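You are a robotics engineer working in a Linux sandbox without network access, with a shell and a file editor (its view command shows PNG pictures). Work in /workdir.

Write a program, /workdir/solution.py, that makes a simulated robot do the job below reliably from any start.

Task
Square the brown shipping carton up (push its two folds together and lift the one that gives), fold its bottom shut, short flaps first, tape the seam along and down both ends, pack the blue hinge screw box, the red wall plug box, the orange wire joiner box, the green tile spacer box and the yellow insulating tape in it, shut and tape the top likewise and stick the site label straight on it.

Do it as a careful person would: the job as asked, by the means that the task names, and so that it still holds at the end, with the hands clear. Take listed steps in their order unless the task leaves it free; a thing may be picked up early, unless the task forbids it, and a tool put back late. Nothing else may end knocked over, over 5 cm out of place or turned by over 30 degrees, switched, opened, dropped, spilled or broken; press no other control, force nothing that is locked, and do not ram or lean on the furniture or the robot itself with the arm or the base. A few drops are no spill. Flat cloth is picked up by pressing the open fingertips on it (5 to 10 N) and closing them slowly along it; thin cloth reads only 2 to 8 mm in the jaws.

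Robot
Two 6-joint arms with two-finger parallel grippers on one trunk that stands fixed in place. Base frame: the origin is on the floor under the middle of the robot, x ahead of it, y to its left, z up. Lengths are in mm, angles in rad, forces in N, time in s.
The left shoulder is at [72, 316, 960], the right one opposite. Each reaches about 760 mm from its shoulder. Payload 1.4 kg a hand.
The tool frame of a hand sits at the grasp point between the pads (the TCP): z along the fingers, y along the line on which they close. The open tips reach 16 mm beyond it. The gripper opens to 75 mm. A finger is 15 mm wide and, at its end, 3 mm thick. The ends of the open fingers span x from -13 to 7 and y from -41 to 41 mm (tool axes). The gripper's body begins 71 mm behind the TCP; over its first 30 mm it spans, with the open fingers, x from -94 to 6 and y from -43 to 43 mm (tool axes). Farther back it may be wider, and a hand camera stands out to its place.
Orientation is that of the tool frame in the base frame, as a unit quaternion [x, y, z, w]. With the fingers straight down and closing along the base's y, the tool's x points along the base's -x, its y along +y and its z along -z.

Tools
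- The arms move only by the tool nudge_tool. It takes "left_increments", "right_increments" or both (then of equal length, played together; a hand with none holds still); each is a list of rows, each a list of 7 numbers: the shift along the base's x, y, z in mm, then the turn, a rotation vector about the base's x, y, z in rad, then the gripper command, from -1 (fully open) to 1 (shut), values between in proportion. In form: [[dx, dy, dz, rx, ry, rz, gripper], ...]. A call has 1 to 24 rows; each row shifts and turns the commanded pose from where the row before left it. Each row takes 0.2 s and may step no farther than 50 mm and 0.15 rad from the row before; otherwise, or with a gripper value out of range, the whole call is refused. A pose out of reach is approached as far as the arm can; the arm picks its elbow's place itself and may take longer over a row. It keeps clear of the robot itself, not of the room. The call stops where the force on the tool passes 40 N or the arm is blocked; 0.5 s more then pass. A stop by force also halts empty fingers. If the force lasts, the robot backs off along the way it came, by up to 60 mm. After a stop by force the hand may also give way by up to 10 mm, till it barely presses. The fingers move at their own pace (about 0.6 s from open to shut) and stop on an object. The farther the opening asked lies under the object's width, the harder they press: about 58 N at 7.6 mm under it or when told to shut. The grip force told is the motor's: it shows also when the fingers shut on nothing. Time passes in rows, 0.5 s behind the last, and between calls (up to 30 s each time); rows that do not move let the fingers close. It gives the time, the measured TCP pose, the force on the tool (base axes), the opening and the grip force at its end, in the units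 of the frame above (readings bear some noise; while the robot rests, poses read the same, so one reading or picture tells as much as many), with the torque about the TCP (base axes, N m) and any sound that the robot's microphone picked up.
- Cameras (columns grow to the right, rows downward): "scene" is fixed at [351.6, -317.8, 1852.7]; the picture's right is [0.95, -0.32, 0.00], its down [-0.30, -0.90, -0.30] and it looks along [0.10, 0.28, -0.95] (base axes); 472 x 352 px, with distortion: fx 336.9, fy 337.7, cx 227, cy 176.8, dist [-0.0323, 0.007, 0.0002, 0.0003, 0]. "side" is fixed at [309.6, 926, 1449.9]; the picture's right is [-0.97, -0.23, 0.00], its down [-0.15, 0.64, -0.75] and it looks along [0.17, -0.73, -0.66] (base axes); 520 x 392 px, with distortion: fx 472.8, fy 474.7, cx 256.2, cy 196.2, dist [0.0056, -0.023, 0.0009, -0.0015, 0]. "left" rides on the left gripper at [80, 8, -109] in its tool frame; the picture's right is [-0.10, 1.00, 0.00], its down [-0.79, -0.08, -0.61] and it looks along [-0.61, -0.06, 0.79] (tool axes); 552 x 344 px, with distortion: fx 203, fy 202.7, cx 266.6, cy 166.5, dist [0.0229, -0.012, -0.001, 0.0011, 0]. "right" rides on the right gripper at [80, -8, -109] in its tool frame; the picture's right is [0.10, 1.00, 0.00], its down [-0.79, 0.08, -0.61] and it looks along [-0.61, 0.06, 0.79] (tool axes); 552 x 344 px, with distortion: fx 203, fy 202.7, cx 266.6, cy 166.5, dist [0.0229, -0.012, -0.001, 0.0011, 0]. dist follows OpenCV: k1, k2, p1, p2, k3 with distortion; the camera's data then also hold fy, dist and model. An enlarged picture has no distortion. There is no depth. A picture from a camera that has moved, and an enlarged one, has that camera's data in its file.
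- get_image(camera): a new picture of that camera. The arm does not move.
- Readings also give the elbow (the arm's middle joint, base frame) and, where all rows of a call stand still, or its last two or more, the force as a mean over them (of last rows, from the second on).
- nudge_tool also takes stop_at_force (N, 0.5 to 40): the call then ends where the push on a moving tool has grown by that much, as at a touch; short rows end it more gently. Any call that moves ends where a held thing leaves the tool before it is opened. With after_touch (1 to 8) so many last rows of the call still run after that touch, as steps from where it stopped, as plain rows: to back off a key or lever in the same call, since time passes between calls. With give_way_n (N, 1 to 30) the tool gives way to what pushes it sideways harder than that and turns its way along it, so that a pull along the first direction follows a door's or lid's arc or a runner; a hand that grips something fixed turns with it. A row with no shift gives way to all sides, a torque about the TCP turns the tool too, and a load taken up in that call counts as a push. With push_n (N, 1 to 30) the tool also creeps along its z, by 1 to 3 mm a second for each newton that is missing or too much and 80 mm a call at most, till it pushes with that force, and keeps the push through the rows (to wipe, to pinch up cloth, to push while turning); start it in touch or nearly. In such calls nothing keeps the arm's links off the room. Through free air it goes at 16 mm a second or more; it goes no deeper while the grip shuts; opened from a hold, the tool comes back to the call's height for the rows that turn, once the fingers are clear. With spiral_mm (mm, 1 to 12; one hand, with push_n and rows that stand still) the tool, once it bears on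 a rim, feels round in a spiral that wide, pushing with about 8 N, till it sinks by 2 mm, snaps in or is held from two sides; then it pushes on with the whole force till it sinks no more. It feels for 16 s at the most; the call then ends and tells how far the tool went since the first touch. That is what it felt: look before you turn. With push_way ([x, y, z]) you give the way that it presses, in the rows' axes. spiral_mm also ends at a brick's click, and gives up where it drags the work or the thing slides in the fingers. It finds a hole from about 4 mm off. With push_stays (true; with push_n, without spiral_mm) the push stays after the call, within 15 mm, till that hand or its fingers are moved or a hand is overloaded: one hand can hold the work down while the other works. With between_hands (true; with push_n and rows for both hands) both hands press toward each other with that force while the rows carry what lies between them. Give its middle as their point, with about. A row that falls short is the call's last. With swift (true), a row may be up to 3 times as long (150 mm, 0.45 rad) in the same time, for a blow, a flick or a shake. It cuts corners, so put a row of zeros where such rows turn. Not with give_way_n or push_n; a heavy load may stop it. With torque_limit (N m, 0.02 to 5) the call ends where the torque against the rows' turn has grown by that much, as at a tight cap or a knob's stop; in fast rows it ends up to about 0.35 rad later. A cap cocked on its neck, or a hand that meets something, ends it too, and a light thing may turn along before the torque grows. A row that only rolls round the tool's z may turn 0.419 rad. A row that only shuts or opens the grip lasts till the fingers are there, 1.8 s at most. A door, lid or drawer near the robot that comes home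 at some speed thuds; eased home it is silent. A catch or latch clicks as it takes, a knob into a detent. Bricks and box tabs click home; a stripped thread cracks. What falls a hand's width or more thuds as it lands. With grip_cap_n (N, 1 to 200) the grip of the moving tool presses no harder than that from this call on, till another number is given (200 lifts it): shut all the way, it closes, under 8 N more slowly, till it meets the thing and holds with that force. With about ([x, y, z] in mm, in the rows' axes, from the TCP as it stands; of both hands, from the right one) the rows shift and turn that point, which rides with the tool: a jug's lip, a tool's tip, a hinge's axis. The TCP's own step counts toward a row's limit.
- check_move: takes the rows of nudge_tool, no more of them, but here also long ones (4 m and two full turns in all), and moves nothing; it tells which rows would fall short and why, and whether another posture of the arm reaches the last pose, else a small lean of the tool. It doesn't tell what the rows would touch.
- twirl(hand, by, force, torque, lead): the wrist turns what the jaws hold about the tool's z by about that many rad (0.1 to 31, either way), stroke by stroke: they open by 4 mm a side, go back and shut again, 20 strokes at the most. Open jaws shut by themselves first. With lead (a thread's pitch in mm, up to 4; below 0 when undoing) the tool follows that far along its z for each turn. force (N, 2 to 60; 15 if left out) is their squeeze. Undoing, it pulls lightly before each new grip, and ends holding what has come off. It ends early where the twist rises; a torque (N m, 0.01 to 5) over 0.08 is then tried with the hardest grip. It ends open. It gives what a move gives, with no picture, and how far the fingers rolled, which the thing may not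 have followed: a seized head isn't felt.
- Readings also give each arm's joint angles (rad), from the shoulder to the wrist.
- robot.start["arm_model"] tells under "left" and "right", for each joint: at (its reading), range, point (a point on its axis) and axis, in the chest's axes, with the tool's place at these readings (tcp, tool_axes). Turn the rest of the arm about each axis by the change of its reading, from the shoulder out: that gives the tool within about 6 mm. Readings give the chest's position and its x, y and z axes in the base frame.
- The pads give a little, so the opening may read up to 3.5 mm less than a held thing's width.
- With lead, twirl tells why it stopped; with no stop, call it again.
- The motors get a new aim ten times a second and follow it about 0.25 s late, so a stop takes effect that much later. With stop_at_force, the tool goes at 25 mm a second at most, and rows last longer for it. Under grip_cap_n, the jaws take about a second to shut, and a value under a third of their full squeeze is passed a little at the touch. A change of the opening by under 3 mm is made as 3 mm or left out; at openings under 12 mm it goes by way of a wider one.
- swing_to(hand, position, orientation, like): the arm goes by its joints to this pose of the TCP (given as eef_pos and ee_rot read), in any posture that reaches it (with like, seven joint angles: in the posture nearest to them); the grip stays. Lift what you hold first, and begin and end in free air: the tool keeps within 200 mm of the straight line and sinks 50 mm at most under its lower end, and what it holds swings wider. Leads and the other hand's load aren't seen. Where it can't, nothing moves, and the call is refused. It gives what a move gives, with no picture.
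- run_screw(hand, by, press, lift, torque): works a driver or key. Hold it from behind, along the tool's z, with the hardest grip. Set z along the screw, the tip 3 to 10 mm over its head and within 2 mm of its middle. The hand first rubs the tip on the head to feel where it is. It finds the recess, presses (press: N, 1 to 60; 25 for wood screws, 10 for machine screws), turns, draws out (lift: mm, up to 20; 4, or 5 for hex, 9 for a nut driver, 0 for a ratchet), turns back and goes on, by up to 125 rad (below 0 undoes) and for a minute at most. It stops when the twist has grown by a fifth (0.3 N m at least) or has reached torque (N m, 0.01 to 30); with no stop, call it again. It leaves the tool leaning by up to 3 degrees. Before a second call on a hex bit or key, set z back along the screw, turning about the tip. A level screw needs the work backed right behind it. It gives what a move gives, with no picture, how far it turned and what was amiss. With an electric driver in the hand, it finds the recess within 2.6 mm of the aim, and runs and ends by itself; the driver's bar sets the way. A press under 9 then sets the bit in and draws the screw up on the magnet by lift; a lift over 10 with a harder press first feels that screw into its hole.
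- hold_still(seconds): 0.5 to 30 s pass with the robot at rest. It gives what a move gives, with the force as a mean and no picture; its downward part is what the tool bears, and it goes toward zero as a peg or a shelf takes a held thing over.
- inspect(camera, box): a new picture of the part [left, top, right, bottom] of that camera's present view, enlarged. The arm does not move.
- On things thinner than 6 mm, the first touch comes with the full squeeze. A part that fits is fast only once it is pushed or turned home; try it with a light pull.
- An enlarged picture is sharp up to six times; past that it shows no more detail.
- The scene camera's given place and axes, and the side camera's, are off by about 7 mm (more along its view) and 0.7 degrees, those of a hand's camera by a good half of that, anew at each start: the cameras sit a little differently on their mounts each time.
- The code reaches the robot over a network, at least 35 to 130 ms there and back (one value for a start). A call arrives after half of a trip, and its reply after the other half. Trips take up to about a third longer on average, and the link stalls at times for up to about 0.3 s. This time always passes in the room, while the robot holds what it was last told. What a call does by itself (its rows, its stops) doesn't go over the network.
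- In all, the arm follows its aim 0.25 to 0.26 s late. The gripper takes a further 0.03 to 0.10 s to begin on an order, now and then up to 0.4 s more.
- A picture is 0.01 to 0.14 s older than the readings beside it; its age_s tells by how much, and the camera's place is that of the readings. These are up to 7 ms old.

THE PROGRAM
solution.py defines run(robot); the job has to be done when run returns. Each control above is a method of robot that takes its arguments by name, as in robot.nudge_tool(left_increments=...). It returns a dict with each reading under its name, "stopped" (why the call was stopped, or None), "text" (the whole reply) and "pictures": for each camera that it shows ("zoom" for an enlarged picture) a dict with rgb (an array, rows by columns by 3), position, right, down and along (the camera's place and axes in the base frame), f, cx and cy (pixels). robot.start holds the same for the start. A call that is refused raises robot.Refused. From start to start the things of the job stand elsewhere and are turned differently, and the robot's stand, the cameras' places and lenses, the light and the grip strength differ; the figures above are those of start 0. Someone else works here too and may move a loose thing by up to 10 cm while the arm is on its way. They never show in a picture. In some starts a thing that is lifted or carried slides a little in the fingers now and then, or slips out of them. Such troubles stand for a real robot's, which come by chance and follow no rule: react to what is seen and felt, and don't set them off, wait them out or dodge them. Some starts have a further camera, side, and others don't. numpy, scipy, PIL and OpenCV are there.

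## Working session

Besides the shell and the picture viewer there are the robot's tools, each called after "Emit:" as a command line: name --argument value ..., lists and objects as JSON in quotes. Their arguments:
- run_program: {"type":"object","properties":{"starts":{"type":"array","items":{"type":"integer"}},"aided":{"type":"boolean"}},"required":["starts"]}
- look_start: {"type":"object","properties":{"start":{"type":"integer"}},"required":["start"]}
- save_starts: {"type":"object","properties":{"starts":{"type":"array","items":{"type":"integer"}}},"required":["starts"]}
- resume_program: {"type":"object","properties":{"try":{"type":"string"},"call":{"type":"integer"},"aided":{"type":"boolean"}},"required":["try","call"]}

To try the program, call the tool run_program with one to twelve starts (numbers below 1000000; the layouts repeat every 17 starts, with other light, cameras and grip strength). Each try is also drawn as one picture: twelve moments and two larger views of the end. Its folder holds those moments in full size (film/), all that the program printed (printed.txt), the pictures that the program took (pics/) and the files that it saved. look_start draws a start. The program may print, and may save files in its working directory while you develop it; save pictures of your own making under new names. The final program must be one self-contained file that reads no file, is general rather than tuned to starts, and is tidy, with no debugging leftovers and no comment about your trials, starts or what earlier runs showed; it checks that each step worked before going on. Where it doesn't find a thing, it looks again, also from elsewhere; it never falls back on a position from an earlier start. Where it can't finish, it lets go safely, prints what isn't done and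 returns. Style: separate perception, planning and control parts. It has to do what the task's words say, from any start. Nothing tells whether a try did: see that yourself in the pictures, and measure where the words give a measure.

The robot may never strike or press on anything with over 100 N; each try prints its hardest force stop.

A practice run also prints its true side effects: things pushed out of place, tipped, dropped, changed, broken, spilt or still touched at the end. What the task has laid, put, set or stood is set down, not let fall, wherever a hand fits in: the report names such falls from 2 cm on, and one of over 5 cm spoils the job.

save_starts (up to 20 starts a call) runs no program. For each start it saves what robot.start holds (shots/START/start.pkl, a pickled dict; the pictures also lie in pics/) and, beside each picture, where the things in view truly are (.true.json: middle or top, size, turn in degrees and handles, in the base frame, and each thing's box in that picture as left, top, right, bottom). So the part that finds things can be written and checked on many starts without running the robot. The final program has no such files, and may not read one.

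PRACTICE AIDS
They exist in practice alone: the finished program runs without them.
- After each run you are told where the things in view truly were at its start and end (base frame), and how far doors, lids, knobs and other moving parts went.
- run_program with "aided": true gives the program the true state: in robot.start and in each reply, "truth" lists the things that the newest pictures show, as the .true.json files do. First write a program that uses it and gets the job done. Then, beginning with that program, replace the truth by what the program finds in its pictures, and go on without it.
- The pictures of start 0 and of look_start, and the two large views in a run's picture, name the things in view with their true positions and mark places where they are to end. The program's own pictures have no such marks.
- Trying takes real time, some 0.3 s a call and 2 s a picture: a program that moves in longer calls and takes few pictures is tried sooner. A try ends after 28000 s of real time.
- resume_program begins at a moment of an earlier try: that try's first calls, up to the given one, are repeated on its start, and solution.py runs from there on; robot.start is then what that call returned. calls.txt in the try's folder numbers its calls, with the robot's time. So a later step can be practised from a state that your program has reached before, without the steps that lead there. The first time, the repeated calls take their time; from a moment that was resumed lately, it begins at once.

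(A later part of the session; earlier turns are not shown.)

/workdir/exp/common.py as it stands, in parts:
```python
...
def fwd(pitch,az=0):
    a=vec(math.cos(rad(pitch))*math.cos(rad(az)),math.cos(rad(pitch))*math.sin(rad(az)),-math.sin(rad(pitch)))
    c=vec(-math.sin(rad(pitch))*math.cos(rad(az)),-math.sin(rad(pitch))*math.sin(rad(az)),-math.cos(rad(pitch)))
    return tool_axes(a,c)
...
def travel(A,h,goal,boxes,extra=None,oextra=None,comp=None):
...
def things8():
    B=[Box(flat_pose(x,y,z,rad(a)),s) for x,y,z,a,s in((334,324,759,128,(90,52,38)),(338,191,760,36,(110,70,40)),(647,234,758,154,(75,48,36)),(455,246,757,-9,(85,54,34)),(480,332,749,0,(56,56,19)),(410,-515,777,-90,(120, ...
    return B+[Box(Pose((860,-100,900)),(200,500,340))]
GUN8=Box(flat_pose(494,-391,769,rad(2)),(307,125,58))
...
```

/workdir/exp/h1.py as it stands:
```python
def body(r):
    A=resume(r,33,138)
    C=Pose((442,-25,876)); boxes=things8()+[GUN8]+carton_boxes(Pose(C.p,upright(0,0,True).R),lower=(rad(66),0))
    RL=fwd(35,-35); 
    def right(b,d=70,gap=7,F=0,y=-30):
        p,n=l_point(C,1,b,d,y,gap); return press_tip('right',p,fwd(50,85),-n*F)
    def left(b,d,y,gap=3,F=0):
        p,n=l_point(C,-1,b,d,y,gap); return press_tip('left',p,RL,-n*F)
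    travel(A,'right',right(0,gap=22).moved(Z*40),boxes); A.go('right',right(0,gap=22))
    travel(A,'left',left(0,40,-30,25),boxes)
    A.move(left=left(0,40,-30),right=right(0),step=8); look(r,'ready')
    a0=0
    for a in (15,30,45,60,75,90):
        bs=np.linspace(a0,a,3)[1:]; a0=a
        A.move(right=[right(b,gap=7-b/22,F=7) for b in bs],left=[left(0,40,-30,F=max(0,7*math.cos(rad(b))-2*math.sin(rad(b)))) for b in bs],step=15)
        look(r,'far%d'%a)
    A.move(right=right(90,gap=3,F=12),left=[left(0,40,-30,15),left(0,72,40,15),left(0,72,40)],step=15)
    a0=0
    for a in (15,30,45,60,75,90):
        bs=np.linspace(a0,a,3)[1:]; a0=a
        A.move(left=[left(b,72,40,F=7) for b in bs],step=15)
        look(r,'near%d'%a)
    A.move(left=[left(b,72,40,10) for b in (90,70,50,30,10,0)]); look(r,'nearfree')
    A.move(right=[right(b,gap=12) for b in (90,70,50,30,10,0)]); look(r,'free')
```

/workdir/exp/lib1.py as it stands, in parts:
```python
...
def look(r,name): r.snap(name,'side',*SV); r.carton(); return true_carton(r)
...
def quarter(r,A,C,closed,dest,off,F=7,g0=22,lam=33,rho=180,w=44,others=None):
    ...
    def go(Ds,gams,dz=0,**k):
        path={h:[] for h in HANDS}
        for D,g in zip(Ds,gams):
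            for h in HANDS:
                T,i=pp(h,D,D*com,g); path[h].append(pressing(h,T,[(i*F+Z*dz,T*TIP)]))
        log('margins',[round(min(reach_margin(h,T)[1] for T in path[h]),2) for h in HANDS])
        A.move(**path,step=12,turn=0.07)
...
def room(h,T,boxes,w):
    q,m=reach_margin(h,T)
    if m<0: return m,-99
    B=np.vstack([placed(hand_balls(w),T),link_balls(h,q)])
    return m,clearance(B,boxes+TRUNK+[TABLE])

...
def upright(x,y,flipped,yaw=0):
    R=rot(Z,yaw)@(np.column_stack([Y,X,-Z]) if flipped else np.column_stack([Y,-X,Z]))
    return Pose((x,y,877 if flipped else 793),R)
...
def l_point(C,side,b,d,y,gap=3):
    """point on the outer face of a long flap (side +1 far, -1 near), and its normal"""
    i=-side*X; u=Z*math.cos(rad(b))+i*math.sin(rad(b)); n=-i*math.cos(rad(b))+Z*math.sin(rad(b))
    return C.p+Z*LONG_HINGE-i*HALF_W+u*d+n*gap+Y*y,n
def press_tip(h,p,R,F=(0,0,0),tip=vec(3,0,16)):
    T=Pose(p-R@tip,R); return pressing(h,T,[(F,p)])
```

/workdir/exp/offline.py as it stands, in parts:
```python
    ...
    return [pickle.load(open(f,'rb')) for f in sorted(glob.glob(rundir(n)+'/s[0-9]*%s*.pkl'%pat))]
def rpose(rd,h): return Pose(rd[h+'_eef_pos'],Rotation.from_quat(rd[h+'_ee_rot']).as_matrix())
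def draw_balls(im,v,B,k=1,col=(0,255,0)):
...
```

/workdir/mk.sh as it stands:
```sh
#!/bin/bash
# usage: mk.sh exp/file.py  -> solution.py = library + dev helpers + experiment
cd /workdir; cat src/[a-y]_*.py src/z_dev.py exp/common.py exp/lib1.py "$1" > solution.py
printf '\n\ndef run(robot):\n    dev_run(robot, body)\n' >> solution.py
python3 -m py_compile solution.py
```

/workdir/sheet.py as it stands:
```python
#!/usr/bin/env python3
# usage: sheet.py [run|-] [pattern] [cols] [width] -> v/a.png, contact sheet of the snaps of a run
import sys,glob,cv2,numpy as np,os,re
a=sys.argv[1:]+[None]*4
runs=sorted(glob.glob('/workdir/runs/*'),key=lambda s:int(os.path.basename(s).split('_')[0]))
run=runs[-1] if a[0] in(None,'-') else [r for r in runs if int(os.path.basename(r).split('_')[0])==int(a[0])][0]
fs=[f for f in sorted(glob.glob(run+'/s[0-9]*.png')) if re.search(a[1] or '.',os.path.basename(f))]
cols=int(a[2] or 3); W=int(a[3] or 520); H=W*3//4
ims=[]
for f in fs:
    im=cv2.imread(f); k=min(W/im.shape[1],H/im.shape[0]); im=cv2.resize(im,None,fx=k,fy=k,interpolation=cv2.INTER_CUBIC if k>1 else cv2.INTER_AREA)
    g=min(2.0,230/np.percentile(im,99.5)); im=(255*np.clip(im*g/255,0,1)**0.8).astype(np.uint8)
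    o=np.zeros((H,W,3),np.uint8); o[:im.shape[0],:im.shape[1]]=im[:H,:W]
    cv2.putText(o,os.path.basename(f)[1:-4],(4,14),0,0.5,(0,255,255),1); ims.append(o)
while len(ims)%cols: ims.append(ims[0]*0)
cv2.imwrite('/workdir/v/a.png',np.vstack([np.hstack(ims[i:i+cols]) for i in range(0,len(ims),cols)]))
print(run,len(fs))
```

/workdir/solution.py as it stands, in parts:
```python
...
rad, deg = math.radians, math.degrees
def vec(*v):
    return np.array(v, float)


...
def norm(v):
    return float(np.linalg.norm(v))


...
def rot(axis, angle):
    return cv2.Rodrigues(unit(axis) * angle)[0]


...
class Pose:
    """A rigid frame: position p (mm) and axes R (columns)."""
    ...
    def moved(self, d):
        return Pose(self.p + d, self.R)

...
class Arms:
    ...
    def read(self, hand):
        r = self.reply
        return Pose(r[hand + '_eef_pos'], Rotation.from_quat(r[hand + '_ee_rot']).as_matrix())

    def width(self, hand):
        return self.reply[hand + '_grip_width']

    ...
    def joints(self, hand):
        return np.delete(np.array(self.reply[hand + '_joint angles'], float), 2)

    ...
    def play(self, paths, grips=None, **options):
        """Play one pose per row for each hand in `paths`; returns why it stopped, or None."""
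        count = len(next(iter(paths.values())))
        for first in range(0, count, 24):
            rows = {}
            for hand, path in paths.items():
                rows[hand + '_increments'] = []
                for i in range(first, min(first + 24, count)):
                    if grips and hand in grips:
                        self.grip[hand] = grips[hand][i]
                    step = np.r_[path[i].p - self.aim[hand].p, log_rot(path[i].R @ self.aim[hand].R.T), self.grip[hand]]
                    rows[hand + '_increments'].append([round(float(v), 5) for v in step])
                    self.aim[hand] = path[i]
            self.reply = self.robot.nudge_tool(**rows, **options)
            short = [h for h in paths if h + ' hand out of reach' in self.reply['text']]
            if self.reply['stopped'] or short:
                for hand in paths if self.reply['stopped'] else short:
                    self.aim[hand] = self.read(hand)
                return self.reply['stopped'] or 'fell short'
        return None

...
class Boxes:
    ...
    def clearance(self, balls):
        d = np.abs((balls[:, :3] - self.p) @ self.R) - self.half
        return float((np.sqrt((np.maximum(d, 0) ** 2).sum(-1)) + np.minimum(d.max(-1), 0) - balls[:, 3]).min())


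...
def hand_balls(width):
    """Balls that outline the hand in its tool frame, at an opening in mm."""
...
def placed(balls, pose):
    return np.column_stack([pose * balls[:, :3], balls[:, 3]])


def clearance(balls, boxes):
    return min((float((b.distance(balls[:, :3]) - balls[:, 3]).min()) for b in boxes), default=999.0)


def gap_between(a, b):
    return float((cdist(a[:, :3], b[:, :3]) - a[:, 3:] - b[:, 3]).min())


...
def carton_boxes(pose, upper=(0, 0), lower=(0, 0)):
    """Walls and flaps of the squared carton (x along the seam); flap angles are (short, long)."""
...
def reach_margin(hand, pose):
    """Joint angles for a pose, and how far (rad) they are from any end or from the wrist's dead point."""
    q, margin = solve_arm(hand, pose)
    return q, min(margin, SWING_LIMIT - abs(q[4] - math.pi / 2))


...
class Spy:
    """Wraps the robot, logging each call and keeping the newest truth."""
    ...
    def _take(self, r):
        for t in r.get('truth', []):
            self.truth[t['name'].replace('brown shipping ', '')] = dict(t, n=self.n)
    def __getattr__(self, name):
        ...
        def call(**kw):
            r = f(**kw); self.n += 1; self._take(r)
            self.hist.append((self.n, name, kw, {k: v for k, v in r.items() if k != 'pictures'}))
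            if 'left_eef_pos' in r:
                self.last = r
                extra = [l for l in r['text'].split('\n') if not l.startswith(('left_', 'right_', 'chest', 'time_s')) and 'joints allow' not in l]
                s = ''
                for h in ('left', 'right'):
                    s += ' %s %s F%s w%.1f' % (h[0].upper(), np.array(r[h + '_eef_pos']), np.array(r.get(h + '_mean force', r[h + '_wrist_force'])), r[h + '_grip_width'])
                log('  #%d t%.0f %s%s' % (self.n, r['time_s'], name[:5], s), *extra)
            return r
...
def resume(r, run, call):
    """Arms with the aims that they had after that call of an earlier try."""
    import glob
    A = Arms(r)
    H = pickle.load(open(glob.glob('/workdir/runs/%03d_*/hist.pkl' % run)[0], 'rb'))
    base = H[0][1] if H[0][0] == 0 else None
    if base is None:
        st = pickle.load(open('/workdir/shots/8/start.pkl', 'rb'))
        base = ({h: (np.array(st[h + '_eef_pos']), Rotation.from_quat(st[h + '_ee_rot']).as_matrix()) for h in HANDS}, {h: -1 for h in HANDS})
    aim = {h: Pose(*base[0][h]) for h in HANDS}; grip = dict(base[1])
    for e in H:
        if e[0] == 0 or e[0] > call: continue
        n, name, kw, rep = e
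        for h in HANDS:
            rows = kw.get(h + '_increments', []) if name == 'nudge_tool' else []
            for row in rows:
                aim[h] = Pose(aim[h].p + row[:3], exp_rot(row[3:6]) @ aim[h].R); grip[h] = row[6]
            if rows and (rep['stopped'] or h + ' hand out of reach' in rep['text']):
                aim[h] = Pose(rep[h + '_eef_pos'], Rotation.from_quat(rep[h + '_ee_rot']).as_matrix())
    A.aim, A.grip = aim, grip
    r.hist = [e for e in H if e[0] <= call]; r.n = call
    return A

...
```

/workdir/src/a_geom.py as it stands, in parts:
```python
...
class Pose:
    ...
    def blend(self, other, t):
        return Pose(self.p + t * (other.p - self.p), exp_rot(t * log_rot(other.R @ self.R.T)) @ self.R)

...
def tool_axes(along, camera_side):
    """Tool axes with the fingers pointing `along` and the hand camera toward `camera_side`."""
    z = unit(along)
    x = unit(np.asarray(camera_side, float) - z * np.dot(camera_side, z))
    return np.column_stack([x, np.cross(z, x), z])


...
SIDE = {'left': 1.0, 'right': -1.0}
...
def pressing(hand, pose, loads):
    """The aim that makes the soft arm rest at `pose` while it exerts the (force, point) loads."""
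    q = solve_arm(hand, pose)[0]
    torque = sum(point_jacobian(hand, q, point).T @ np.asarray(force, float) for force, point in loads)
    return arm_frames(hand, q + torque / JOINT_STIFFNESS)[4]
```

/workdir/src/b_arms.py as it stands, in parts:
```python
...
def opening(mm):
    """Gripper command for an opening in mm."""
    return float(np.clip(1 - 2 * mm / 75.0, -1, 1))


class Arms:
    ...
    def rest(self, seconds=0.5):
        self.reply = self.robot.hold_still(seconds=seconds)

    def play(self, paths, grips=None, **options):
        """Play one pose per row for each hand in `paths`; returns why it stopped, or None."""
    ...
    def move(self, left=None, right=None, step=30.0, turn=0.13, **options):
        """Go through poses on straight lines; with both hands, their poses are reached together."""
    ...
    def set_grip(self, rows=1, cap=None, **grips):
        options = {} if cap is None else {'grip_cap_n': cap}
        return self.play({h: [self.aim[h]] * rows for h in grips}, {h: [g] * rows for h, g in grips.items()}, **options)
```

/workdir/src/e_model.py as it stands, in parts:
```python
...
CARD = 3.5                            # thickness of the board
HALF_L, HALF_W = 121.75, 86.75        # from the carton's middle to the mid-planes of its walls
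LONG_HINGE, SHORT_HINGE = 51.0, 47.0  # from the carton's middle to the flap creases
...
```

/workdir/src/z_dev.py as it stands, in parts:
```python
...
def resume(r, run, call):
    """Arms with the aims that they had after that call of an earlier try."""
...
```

View /workdir/v/a.png

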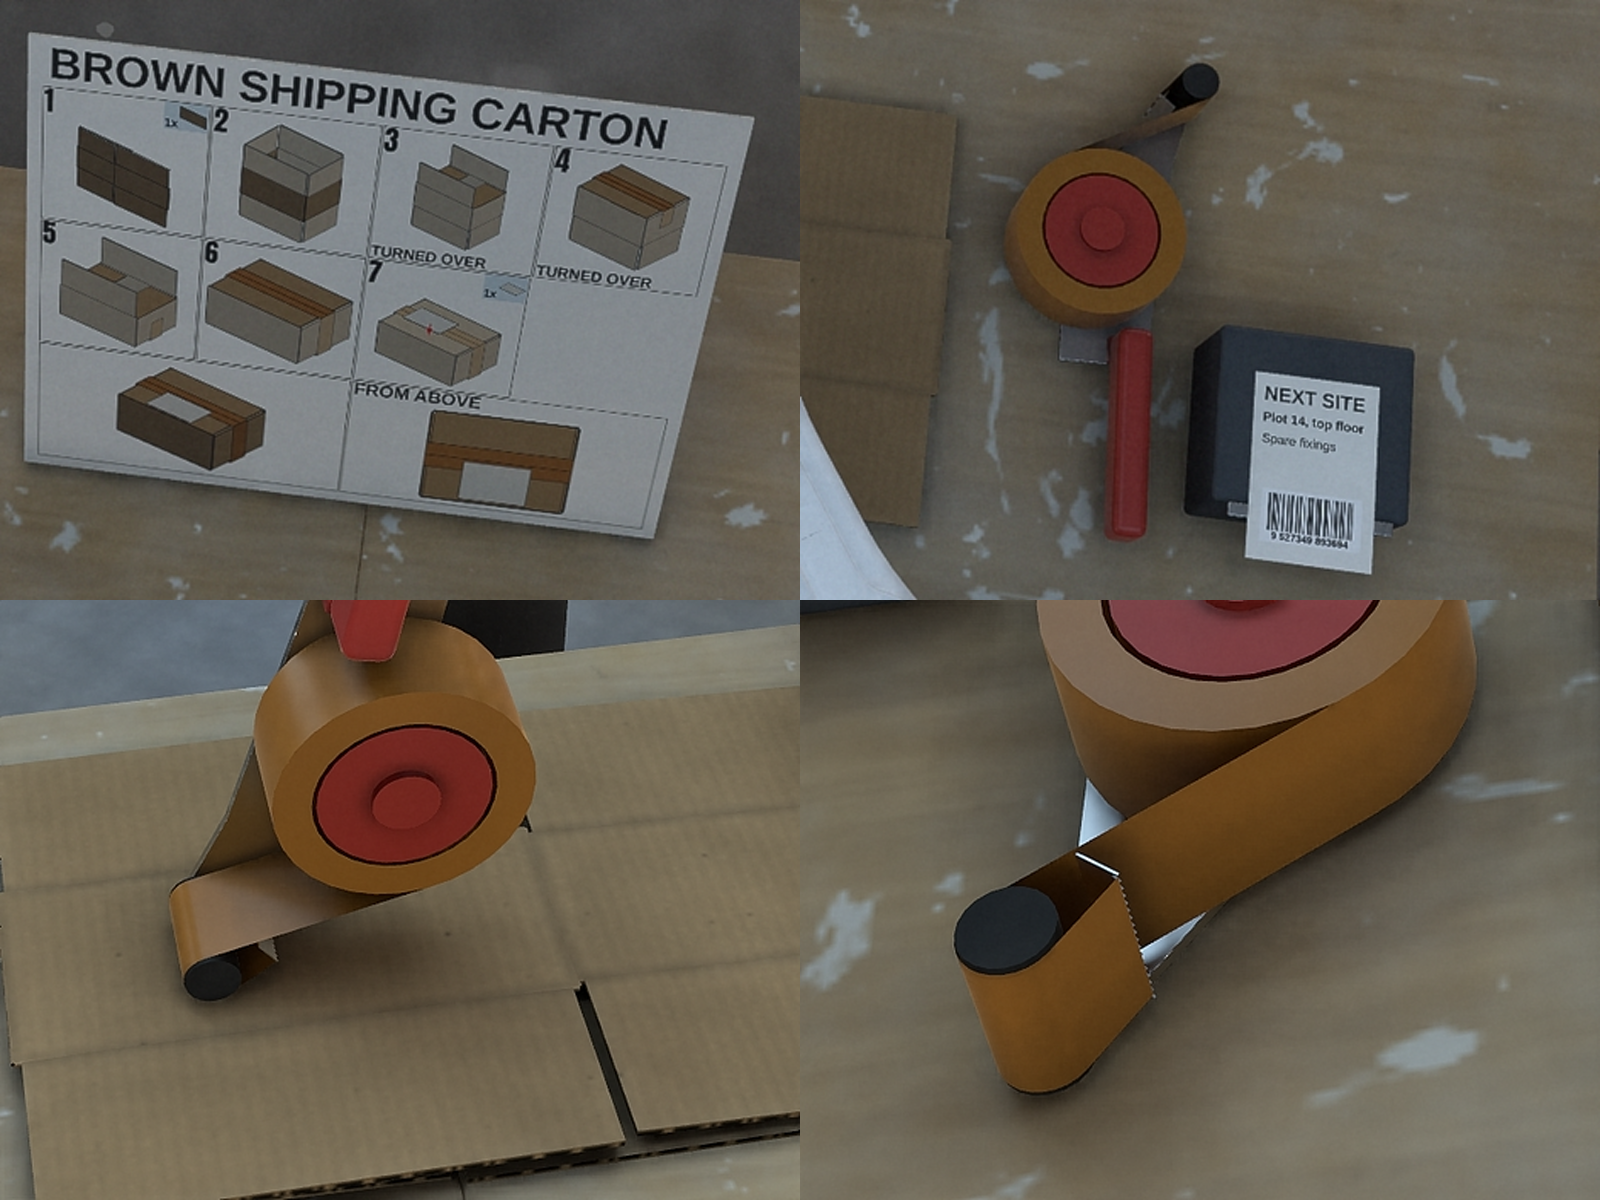

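```bash
cd /workdir; cat > dry.py <<'E'
#!/usr/bin/env python3
"""dry.py RUN CALL : kinematic dry run of solution.py from that moment"""
import sys,os,glob,pickle,numpy as np
from scipy.spatial.transform import Rotation
os.makedirs('/tmp/dry',exist_ok=True); os.chdir('/tmp/dry')
G={}; exec(compile(open('/workdir/solution.py').read(),'solution.py','exec'),G)
run,call=int(sys.argv[1]),int(sys.argv[2])
H=pickle.load(open(glob.glob('/workdir/runs/%03d_*/hist.pkl'%run)[0],'rb'))
H=[e for e in H if e[0]>0]
rep=[e[3] for e in H if e[0]<=call and 'left_eef_pos' in e[3]][-1]
tr={}
for e in H:
    if e[0]<=call+1:
        for t in e[3].get('truth',[]): tr[t['name']]=t
class Fake:
    Refused=RuntimeError
    def __init__(s):
        s.start=dict(rep,pictures={},truth=list(tr.values())); s.r=dict(s.start); s.n=call
        s.P={h:G['Pose'](rep[h+'_eef_pos'],Rotation.from_quat(rep[h+'_ee_rot']).as_matrix()) for h in G['HANDS']}
    def nudge_tool(s,**k):
        s.n+=1; out=[]; r=dict(s.r,stopped=None,text=''); Q={}
        for h in G['HANDS']:
            rows=k.get(h+'_increments')
            if not rows: continue
            ms=[];Q[h]=[]
            for row in rows:
                assert np.linalg.norm(row[:3])<=50.001 and np.linalg.norm(row[3:6])<=0.1501,row
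                s.P[h]=G['Pose'](s.P[h].p+row[:3],G['exp_rot'](row[3:6])@s.P[h].R)
                q,m=G['reach_margin'](h,s.P[h]); ms.append((m,s.P[h].p,q)); Q[h].append(q)
            m,p,qq=min(ms,key=lambda t:t[0])
            out.append('%s %.2f'%(h[0],m)+(' !!! at %s q %s'%(p.round(),np.degrees(qq).round()) if m<0.05 else ''))
            r[h+'_eef_pos']=list(s.P[h].p); r[h+'_ee_rot']=list(Rotation.from_matrix(s.P[h].R).as_quat())
            r[h+'_joint angles']=list(np.insert(q,2,0)); r[h+'_grip_width']=(1-rows[-1][6])*37.5
            r['time_s']=s.r['time_s']+0.5+0.2*len(rows)
        B={h:np.vstack([G['placed'](G['hand_balls'](round(r[h+'_grip_width'])),s.P[h]),G['link_balls'](h,np.delete(r[h+'_joint angles'],2))]) for h in G['HANDS']}
        gap=G['gap_between'](B['left'],B['right']); tk=min(G['clearance'](b,G['TRUNK']) for b in B.values())
        if '-v' in sys.argv or '!!!' in ''.join(out) or gap<15 or tk<10: print('#%d'%s.n,*out,'arms gap %.0f trunk %.0f'%(gap,tk))
        s.r=r; return r
    def hold_still(s,seconds): s.n+=1; return s.r
f=Fake(); Spy=G['Spy']
def snap(self,*a,**k): self.n+=1; f.n+=1; self._take(f.start)
Spy.snap=snap
G['run'](f); print('dry done at',f.n,'t',round(f.r['time_s']))
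t=open('log.txt').read()
if 'Traceback' in t: print(t[t.index('Traceback'):][-900:])
E
chmod +x dry.py
cat > exp/t_far.py <<'E'
exec(open('/workdir/exp/offline.py').read())
exec(open('/workdir/exp/common.py').read()); exec(open('/workdir/exp/lib1.py').read())
for cx in (410,450):
  C=Pose((cx,-10,876)); res=[]
  for pit in (10,20,30,40,50,60,70,80):
    for az in (0,20,40,60,70,80,90,100):
      for roll in (-90,-45,0,45,90):
        R=fwd(pit,az)@rot(Z,rad(roll))
        boxes=carton_boxes(Pose(C.p,upright(0,0,True).R),lower=(rad(66),0))
        # slide in until the hand touches the far flap
        best=None
        for gap in range(0,40,2):
            p,n=l_point(C,1,0,70,-30,gap); T=Pose(p-R@vec(-3,0,16),R)
            if clearance(placed(hand_balls(0),T),boxes)>0: best=gap;break
        if best is None: continue
        m=min(reach_margin('right',T.moved(d))[1] for d in(vec(12,0,0),vec(12,0,30),vec(-60,0,-30)))
        if m>0.05: res.append((best,-round(m,2),pit,az,roll))
  print(cx,sorted(res)[:25])
E
python3 exp/t_far.py
```

```text
410 [(0, -0.71, 40, 70, 90), (0, np.float64(-0.65), 30, 70, 90), (0, np.float64(-0.53), 20, 70, 90), (0, np.float64(-0.53), 30, 80, 90), (0, -0.49, 50, 60, 45), (0, np.float64(-0.45), 10, 70, 90), (0, -0.42, 40, 80, 90), (0, np.float64(-0.39), 20, 80, 90), (0, -0.38, 50, 70, 90), (0, np.float64(-0.28), 10, 80, 90), (0, -0.28, 60, 40, 45), (0, -0.24, 50, 70, 45), (0, -0.2, 30, 90, 90), (0, -0.18, 60, 60, 90), (2, np.float64(-0.83), 30, 60, 45), (2, -0.83, 40, 60, 45), (2, -0.69, 50, 40, 45), (2, np.float64(-0.68), 30, 70, 45), (2, -0.65, 40, 70, 45), (2, -0.57, 50, 60, 90), (2, np.float64(-0.29), 20, 90, 90), (2, -0.1, 60, 20, 0), (12, np.float64(-0.13), 10, 90, 90), (16, np.float64(-0.8), 30, 0, 0), (18, -0.42, 40, 80, -45)]
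450 [(0, np.float64(-0.64), 30, 70, 90), (0, np.float64(-0.52), 20, 70, 90), (0, np.float64(-0.44), 10, 70, 90), (0, -0.42, 40, 70, 90), (0, np.float64(-0.38), 20, 80, 90), (0, -0.33, 30, 80, 90), (0, np.float64(-0.26), 10, 80, 90), (2, np.float64(-0.81), 30, 60, 45), (2, np.float64(-0.66), 30, 70, 45), (2, -0.58, 40, 60, 45), (2, -0.47, 50, 40, 45), (2, -0.26, 50, 60, 90), (2, -0.22, 40, 70, 45), (12, np.float64(-0.12), 10, 90, 90), (16, np.float64(-0.86), 30, 0, 0), (18, -0.33, 40, 80, -45), (20, -0.31, 50, 60, -45), (20, -0.2, 60, 20, 90), (22, np.float64(-0.39), 20, 80, 45), (22, -0.21, 60, 40, -90), (22, np.float64(-0.13), 10, 90, 45), (22, -0.08, 30, 90, -45), (24, np.float64(-0.71), 10, 0, 0), (24, -0.58, 40, 70, -45), (26, -0.87, 40, 40, -45)]
```

```bash
cd /workdir; python3 - <<'E'
s=open('exp/h1.py').read()
s=s.replace("press_tip('right',p,fwd(50,85),-n*F)","press_tip('right',p,fwd(40+b/6,70)@rot(Z,rad(90)),-n*F,vec(5,0,16))").replace("gap=7,F=0","gap=3,F=0").replace("gap=7-b/22,","").replace("gap=22","gap=18")
open('exp/h1.py','w').write(s)
E
./mk.sh exp/h1.py; ./dry.py 33 138 -v
```

```text
#139 r 0.25 arms gap 259 trunk 49
#140 r 0.42 arms gap 259 trunk 53
#141 l 0.64 arms gap 115 trunk 53
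#142 l 1.08 r 0.59 arms gap 85 trunk 58
#144 l 1.09 r 0.56 arms gap 49 trunk 61
#146 l 1.10 r 0.56 arms gap 40 trunk 63
#148 l 1.11 r 0.57 arms gap 35 trunk 65
#150 l 1.11 r 0.61 arms gap 36 trunk 65
#152 l 1.11 r 0.65 arms gap 32 trunk 65
#154 l 1.11 r 0.70 arms gap 24 trunk 65
#156 l 0.98 r 0.70 arms gap 89 trunk 63
#157 l 1.01 arms gap 109 trunk 63
#159 l 1.05 arms gap 110 trunk 63
#161 l 1.05 arms gap 106 trunk 63
#163 l 1.03 arms gap 96 trunk 63
#165 l 0.99 arms gap 88 trunk 63
#167 l 0.95 arms gap 83 trunk 63
#169 l 0.97 arms gap 89 trunk 63
#171 r 0.60 arms gap 146 trunk 55
dry done at 172 t 226
```

Emit:
resume_program --try "033_start8" --call 138 --aided true

```text
start 8: the program ran to its end; ended at 236 s after 35 calls; force stops 0; side effects: none; picture: runs/035_start8/film.png
truly, at the start (base frame, mm): brown shipping carton middle [470.0, 0.0, 742.0], turned -90.0 degrees; blue hinge screw box middle [334.0, 324.0, 759.0], turned 128.0 degrees; brown shipping carton inside top [425.0, 0.0, 828.0], turned -90.0 degrees; red wall plug box middle [338.0, 191.0, 760.0], turned 36.0 degrees; orange wire joiner box middle [647.0, 234.0, 758.0], turned 154.0 degrees; green tile spacer box middle [455.0, 246.0, 757.0], turned -9.0 degrees; yellow insulating tape middle [480.0, 332.0, 749.0], turned 23.0 degrees; site label middle [390.0, -515.0, 815.0], turned -90.0 degrees; brown shipping carton back bottom flap middle [376.0, -170.0, 752.0], turned to 0.0 degrees (shut 90.0, open 0.0); brown shipping carton front bottom flap middle [376.0, 0.0, 742.0], turned to 0.0 degrees (shut 90.0, open 0.0); brown shipping carton back wall middle [470.0, -170.0, 752.0], turned to 178.0 degrees (shut 90.0, open 0.0); brown shipping carton left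 bottom flap middle [380.0, 35.0, 749.0], turned to 0.0 degrees (shut 90.0, open 0.0); brown shipping carton left wall middle [470.0, 35.0, 749.0], turned to 2.0 degrees (shut 90.0, open 0.0); brown shipping carton back top flap middle [564.0, -170.0, 752.0], turned to 0.0 degrees (shut 90.0, open 0.0); brown shipping carton right top flap middle [560.0, -205.0, 745.0], turned to -0.0 degrees (shut 90.0, open 0.0); brown shipping carton left top flap middle [560.0, 35.0, 749.0], turned to 0.0 degrees (shut 90.0, open 0.0)
truly, at the end (base frame, mm): brown shipping carton middle [344.0, -43.0, 876.0], turned -109.0 degrees; blue hinge screw box middle [334.0, 324.0, 759.0], turned 128.0 degrees; brown shipping carton inside top [426.0, -71.0, 921.0], turned -109.0 degrees; red wall plug box middle [337.0, 193.0, 760.0], turned 35.0 degrees; orange wire joiner box middle [647.0, 234.0, 758.0], turned 154.0 degrees; green tile spacer box middle [455.0, 246.0, 757.0], turned -9.0 degrees; yellow insulating tape middle [480.0, 332.0, 749.0], turned 23.0 degrees; site label middle [390.0, -515.0, 815.0], turned -90.0 degrees; brown shipping carton back bottom flap middle [507.0, -102.0, 970.0], turned to 1.3 degrees (shut 90.0, open 0.0); brown shipping carton front bottom flap middle [345.0, -43.0, 970.0], turned to 1.1 degrees (shut 90.0, open 0.0); brown shipping carton left bottom flap middle [452.0, 6.0, 942.0], turned to 64.6 degrees (shut 90.0, open 0.0); brown shipping carton back wall middle [508.0, -103.0, 876.0], turned to 91.1 degrees (shut 90.0, open 0.0); brown shipping carton right bottom flap middle [400.0, -150.0, 939.0], turned to 68.4 degrees (shut 90.0, open 0.0); brown shipping carton left wall middle [466.0, 42.0, 876.0], turned to 88.9 degrees (shut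 90.0, open 0.0); brown shipping carton back top flap middle [508.0, -103.0, 783.0], turned to -0.0 degrees (shut 90.0, open 0.0); brown shipping carton right wall middle [386.0, -188.0, 876.0], turned to 88.9 degrees (shut 90.0, open 0.0)
truly, parts that move: brown shipping carton back bottom flap turns from 90 (shut) to 0 (open) degrees: 0 at the start, -0.1 to 5.9 on the way, 1.3 at the end; brown shipping carton front bottom flap turns from 90 (shut) to 0 (open) degrees: 0 at the start, -0.1 to 5.9 on the way, 1.1 at the end; brown shipping carton back wall turns from 90 (shut) to 0 (open) degrees: 178 at the start, 89.8 to 178 on the way, 91.1 at the end; brown shipping carton left bottom flap turns from 90 (shut) to 0 (open) degrees: 0 at the start, 0 to 64.6 on the way, 64.6 at the end; brown shipping carton left wall turns from 90 (shut) to 0 (open) degrees: 2 at the start, 2 to 90.2 on the way, 88.9 at the end; brown shipping carton back top flap turns from 90 (shut) to 0 (open) degrees: 0 at the start, -3.6 to 6.9 on the way, -0 at the end; brown shipping carton right top flap turns from 90 (shut) to 0 (open) degrees: -0 at the start, -0 to -0 on the way, 0 at the end; brown shipping carton left top flap turns from 90 (shut) to 0 (open) degrees: 0 at the start, 0 to 0 on the way, -0 at the end
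```

```bash
cd /workdir; ./lg | grep -v TRUE | cut -c1-200; ./sheet.py - . 5 380
```

```text
 travel right clear 32 -> 28 margin 0.28
 #139 t204 nudge L [439.3 188.7 929.6] F[-0.1 -0.2 -0.1] w0.0 R [548.3 -67.6 1049.1] F[-5.8 -0.2 -2. ] w0.0
 #140 t205 nudge L [439.4 188.8 929.5] F[-1.3 -0.4 -0.1] w0.0 R [548.9 -66. 1007.8] F[5.1 1.2 2.4] w0.0
 travel left clear 73 -> 17 margin 1.01
 #141 t211 nudge L [322.8 -50.2 987.1] F[0.4 0.3 0.5] w0.0 R [549. -66.4 1007. ] F[3.4 -0.1 2.1] w0.0
 #142 t212 nudge L [338. -51.5 981.6] F[-2.6 1.1 0.2] w0.0 R [537. -67.7 1008.8] F[3. 0.5 1.2] w0.0
CARTON carton [350.0, -24.0, 876.0] yaw -90.0 tilt 90 bbf=2 btf=0.5 bw=91.7 fbf=1.1 ftf=1 lbf=63.7 lw=88.3 rbf=69.1 rw=88.3
 #145 t214 nudge L [342.7 -49.6 985.4] F[-8. -0.1 1.7] w0.0 R [521.2 -73.1 1011.8] F[12.3 -0.5 4.3] w0.0
CARTON carton [353.0, -21.0, 876.0] yaw -95.0 tilt 90 bbf=5.8 btf=0.5 bw=90.3 fbf=4.7 ftf=2.4 lbf=63.7 lw=89.7 rbf=69.1 rw=89.7
 #147 t215 nudge L [338.1 -51.1 983.3] F[-8.2 2.1 1.3] w0.0 R [516.6 -75.1 1010.8] F[12.8 -0.9 7.6] w0.0
CARTON carton [349.0, -21.0, 876.0] yaw -96.0 tilt 90 bbf=5.9 btf=-0.2 bw=90.3 fbf=4.8 ftf=5.3 lbf=63.8 lw=89.7 rbf=69.1 rw=89.7
 #149 t216 nudge L [333.5 -51.7 981.1] F[-7.9 2.1 2.2] w0.0 R [512.5 -75.5 1009.5] F[8.7 -2. 6.4] w0.0
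CARTON carton [345.0, -20.0, 876.0] yaw -96.0 tilt 90 bbf=5.9 btf=-1.4 bw=90.3 fbf=4.7 ftf=8 lbf=63.8 lw=89.7 rbf=69.1 rw=89.7
 #151 t218 nudge L [330.4 -52.6 979.8] F[-5.1 -0.5 1.3] w0.0 R [510.4 -75.8 1008.9] F[10.7 -2.2 13. ] w0.0
CARTON carton [343.0, -20.0, 875.0] yaw -96.0 tilt 90 bbf=5.9 btf=-2.9 bw=90.3 fbf=4.7 ftf=9.5 lbf=63.9 lw=89.7 rbf=69.1 rw=89.7
 #153 t219 nudge L [328.7 -52.9 978.6] F[-6.2 2.3 0.1] w0.0 R [512.8 -75.3 1004.6] F[9.3 -3.4 16. ] w0.0
CARTON carton [342.0, -20.0, 875.0] yaw -96.0 tilt 90 bbf=5.9 btf=-3.4 bw=90.3 fbf=4.7 ftf=9.8 lbf=63.9 lw=89.7 rbf=69.1 rw=89.7
 #155 t220 nudge L [328.7 -52.7 978.6] F[-3.1 0.7 0.4] w0.0 R [515.1 -75.6 1000.4] F[5.1 -5.9 18.5] w0.0
CARTON carton [342.0, -20.0, 875.0] yaw -96.0 tilt 90 bbf=5.8 btf=-3.4 bw=90.3 fbf=4.6 ftf=9.6 lbf=63.9 lw=89.7 rbf=69.1 rw=89.7
 #157 t223 nudge L [338. 17.8 1012.7] F[-2.1 1. -1.2] w0.0 R [514.9 -76.5 997.7] F[2.1 -5.3 23.2] w0.0
 #158 t224 nudge L [366.9 40.4 1001.6] F[-5. 5.5 0.2] w0.0 R [499.6 -88.8 934.7] F[6.6 -4.5 5.1] w0.0
CARTON carton [411.0, 72.0, 879.0] yaw -139.0 tilt 91 bbf=4.7 btf=-2.3 bw=89.8 fbf=5.8 lbf=64.2 rbf=68.9 rtf=0 rw=90.2
 #160 t226 nudge L [384.8 57.3 984.5] F[-3.1 4.7 1.6] w0.0 R [478.7 -103.6 911.6] F[4.1 -4.7 3.4] w0.0
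CARTON carton [434.0, 78.0, 877.0] yaw -148.0 tilt 90 bbf=4.1 btf=-1.5 bw=89.8 fbf=5.8 lbf=64.2 rbf=68.9 rtf=0 rw=90.2
 #162 t227 nudge L [391.7 63. 962.5] F[-1.7 4.2 1.9] w0.0 R [477.9 -104.4 910.6] F[3.6 -3.8 3. ] w0.0
CARTON carton [439.0, 78.0, 876.0] yaw -150.0 tilt 90 bbf=3.9 btf=-1.2 bw=89.8 fbf=5.8 lbf=64.2 rbf=68.9 rtf=0 rw=90.2
 #164 t228 nudge L [398. 61.2 956.8] F[-5.8 7.2 8.2] w0.0 R [479.7 -108.2 909.6] F[5.3 -6.3 5.3] w0.0
CARTON carton [445.0, 75.0, 876.0] yaw -151.0 tilt 90 bbf=4.8 btf=1.2 bw=89.8 fbf=5.9 lbf=64.2 rbf=68.9 rtf=0 rw=90.2
 #166 t229 nudge L [406. 59.1 948.3] F[-7. 8.5 9.7] w0.0 R [482.1 -113.6 909.6] F[6. -8. 6.] w0.0
CARTON carton [453.0, 71.0, 876.0] yaw -153.0 tilt 90 bbf=4.9 btf=4.4 bw=89.9 fbf=5.9 lbf=64.3 rbf=68.9 rtf=0 rw=90.1
 #168 t231 nudge L [413. 57.1 938.3] F[-7.1 11.2 13.8] w0.0 R [483.9 -118.2 908.8] F[5.1 -9.9 6.1] w0.0
CARTON carton [460.0, 67.0, 876.0] yaw -155.0 tilt 90 bbf=5 btf=6.9 bw=89.9 fbf=5.9 ftf=-4.2 lbf=64.4 rbf=69 rw=90.1
 #170 t233 nudge L [332.5 30.6 1005.7] F[-0.7 2.7 0.6] w0.0 R [467.8 -100. 906.1] F[3.6 -2.7 2.7] w0.0
CARTON carton [388.0, 72.0, 876.0] yaw -136.0 tilt 90 bbf=3.7 btf=-0.7 bw=89.8 fbf=5.8 lbf=64.5 lw=90.2 rbf=68.9 rtf=0 rw=90.2
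 #172 t236 nudge L [336. 24.2 1011.5] F[0.8 -0.9 -0.8] w0.0 R [540.1 -69.5 1007.7] F[-3.4 -0.3 -0.9] w0.0
CARTON carton [344.0, -43.0, 876.0] yaw -109.0 tilt 90 bbf=1.3 btf=-0 bw=91.1 fbf=1.1 lbf=64.6 lw=88.9 rbf=68.4 rw=88.9
/workdir/runs/035_start8 15
```

View /workdir/v/a.png

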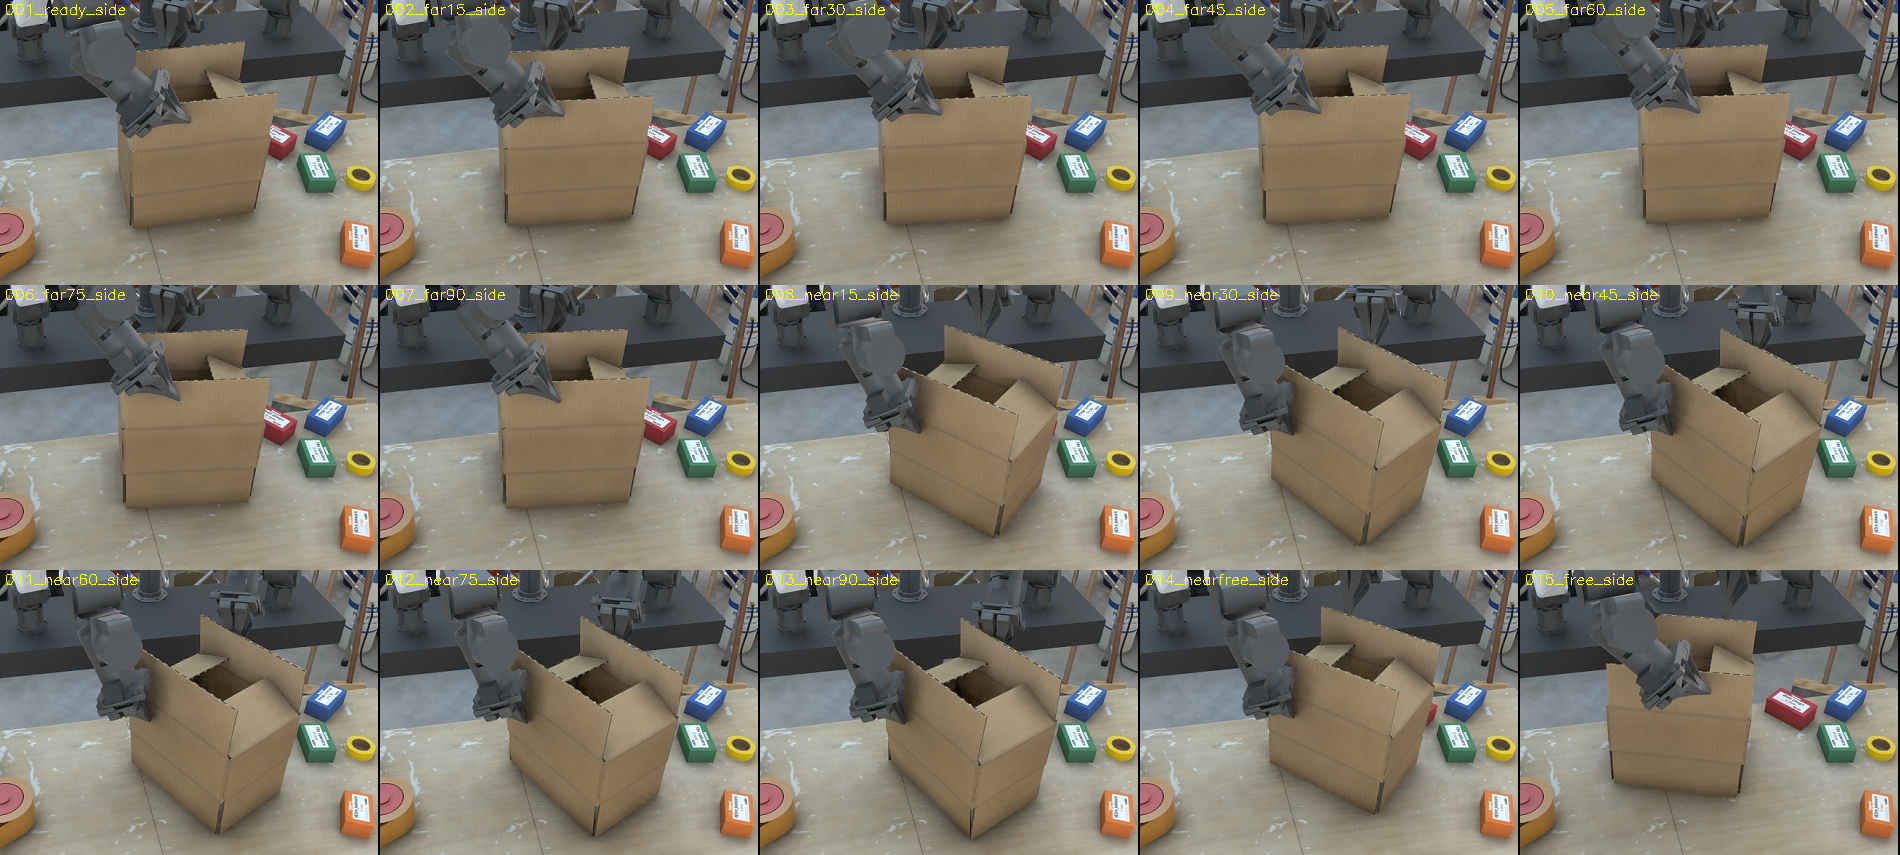

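```bash
cd /workdir
cat >> exp/lib1.py <<'E'
def fork(C,lam,w,inside=20,depth=5,d=45,sig=65,h='left',F=(0,0,0)):
    s=SIDE[h]; l=rad(lam); n=vec(math.cos(l),0,math.sin(l)); up=vec(-math.sin(l),0,math.cos(l))
    R=tool_axes(-s*Y*math.sin(rad(sig))-up*math.cos(rad(sig)),-up)
    tip=C.p+vec(HALF_W-inside,s*(HALF_L-d),SHORT_HINGE+CARD/2-depth)
    T=Pose(tip+n*(w/2+3)-R@vec(7,0,16),R)
    return pressing(h,T,[(F,tip)])
E
cat > exp/h1.py <<'E'
def body(r):
    A=resume(r,33,138)
    C=Pose((442,-25,876)); boxes=things8()+[GUN8]+carton_boxes(Pose(C.p,upright(0,0,True).R),lower=(rad(66),0))
    RR=fwd(50,75)
    def right(a,F=0): return press_tip('right',C.p+vec(-25,-HALF_L+60*math.sin(rad(a)),SHORT_HINGE+2+60*math.cos(rad(a))),RR,(0,0,-F))
    travel(A,'right',right(45),boxes)
    A.go('right',[right(70),right(110,2.5)],step=10); look(r,'r110'); A.rest(15); A.go('right',[right(70),right(50)]); look(r,'crept')
    A.set_grip(left=opening(60))
    travel(A,'left',fork(C,15,60,depth=-35,d=35),boxes); look(r,'pre')
    A.move(left=fork(C,15,60,F=(0,0,-2)),right=[right(95,2)],step=8); look(r,'down')
    for lam,w,ins in((20,45,18),(28,35,15),(36,25,12),(44,18,10),(52,14,9)):
        P=fork(C,lam,w,ins,F=(0,0,-3))
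        A.play({'left':[A.aim['left'].blend(P,t) for t in(1/3,2/3,1)]},{'left':[opening(w)]*3}); look(r,'lam%d'%lam)
    A.go('right',[right(45),right(45).moved(vec(0,-70,50))]); look(r,'off')
E
./mk.sh exp/h1.py; ./dry.py 33 138 -v
```

```text
#139 r 0.70 arms gap 260 trunk 75
#140 r 0.73 arms gap 244 trunk 74
#143 r 0.72 arms gap 256 trunk 75
#145 l 0.56 arms gap 257 trunk 75
#146 l 0.45 arms gap 168 trunk 64
#148 l 0.46 r 0.74 arms gap 153 trunk 62
#150 l 0.50 arms gap 152 trunk 65
#152 l 0.53 arms gap 150 trunk 68
#154 l 0.55 arms gap 150 trunk 70
#156 l 0.58 arms gap 152 trunk 70
#158 l 0.61 arms gap 152 trunk 71
#160 r 0.37 arms gap 248 trunk 71
dry done at 161 t 213
```

Emit:
resume_program --try "033_start8" --call 138 --aided true

```text
start 8: the program ran to its end; ended at 234 s after 24 calls; force stops 0; side effects: px carton back is still touched; px carton left bottom is still touched; px carton back bottom is still touched; picture: runs/036_start8/film.png
truly, at the start (base frame, mm): brown shipping carton middle [470.0, 0.0, 742.0], turned -90.0 degrees; blue hinge screw box middle [334.0, 324.0, 759.0], turned 128.0 degrees; brown shipping carton inside top [425.0, 0.0, 828.0], turned -90.0 degrees; red wall plug box middle [338.0, 191.0, 760.0], turned 36.0 degrees; orange wire joiner box middle [647.0, 234.0, 758.0], turned 154.0 degrees; green tile spacer box middle [455.0, 246.0, 757.0], turned -9.0 degrees; yellow insulating tape middle [480.0, 332.0, 749.0], turned 23.0 degrees; site label middle [390.0, -515.0, 815.0], turned -90.0 degrees; brown shipping carton back bottom flap middle [376.0, -170.0, 752.0], turned to 0.0 degrees (shut 90.0, open 0.0); brown shipping carton front bottom flap middle [376.0, 0.0, 742.0],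 turned to 0.0 degrees (shut 90.0, open 0.0); brown shipping carton back wall middle [470.0, -170.0, 752.0], turned to 178.0 degrees (shut 90.0, open 0.0); brown shipping carton left bottom flap middle [380.0, 35.0, 749.0], turned to 0.0 degrees (shut 90.0, open 0.0); brown shipping carton left wall middle [470.0, 35.0, 749.0], turned to 2.0 degrees (shut 90.0, open 0.0); brown shipping carton back top flap middle [564.0, -170.0, 752.0], turned to 0.0 degrees (shut 90.0, open 0.0); brown shipping carton right top flap middle [560.0, -205.0, 745.0], turned to -0.0 degrees (shut 90.0, open 0.0); brown shipping carton left top flap middle [560.0, 35.0, 749.0], turned to 0.0 degrees (shut 90.0, open 0.0)
truly, at the end (base frame, mm): brown shipping carton middle [353.0, -27.0, 876.0], turned -87.0 degrees; blue hinge screw box middle [334.0, 324.0, 759.0], turned 128.0 degrees; brown shipping carton inside top [440.0, -22.0, 921.0], turned -87.0 degrees; red wall plug box middle [337.0, 193.0, 760.0], turned 35.0 degrees; orange wire joiner box middle [647.0, 234.0, 758.0], turned 154.0 degrees; green tile spacer box middle [455.0, 246.0, 757.0], turned -9.0 degrees; yellow insulating tape middle [480.0, 332.0, 749.0], turned 23.0 degrees; site label middle [390.0, -515.0, 815.0], turned -90.0 degrees; brown shipping carton left bottom flap middle [434.0, 53.0, 922.0], turned to 91.4 degrees (shut 90.0, open 0.0); brown shipping carton back bottom flap middle [501.0, -25.0, 961.0], turned to 37.7 degrees (shut 90.0, open 0.0); brown shipping carton left wall middle [433.0, 96.0, 876.0], turned to 87.7 degrees (shut 90.0, open 0.0); brown shipping carton back wall middle [527.0, -23.0, 877.0], turned to 92.3 degrees (shut 90.0, open 0.0); brown shipping carton right bottom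 flap middle [446.0, -104.0, 924.0], turned to 88.6 degrees (shut 90.0, open 0.0); brown shipping carton right wall middle [448.0, -147.0, 876.0], turned to 87.7 degrees (shut 90.0, open 0.0); brown shipping carton left top flap middle [433.0, 97.0, 787.0], turned to -0.0 degrees (shut 90.0, open 0.0); brown shipping carton front bottom flap middle [353.0, -27.0, 970.0], turned to -0.1 degrees (shut 90.0, open 0.0)
truly, parts that move: brown shipping carton back bottom flap turns from 90 (shut) to 0 (open) degrees: 0 at the start, -0.1 to 37.7 on the way, 37.7 at the end; brown shipping carton front bottom flap turns from 90 (shut) to 0 (open) degrees: 0 at the start, -0.1 to 0 on the way, -0.1 at the end; brown shipping carton back wall turns from 90 (shut) to 0 (open) degrees: 178 at the start, 92.3 to 178 on the way, 92.3 at the end; brown shipping carton left bottom flap turns from 90 (shut) to 0 (open) degrees: 0 at the start, 0 to 95.3 on the way, 91.4 at the end; brown shipping carton left wall turns from 90 (shut) to 0 (open) degrees: 2 at the start, 2 to 87.7 on the way, 87.7 at the end; brown shipping carton back top flap turns from 90 (shut) to 0 (open) degrees: 0 at the start, 0 to 1.1 on the way, 1.1 at the end; brown shipping carton right top flap turns from 90 (shut) to 0 (open) degrees: -0 at the start, -0 to -0 on the way, 0 at the end; brown shipping carton left top flap turns from 90 (shut) to 0 (open) degrees: 0 at the start, 0 to 0 on the way, -0 at the end
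```

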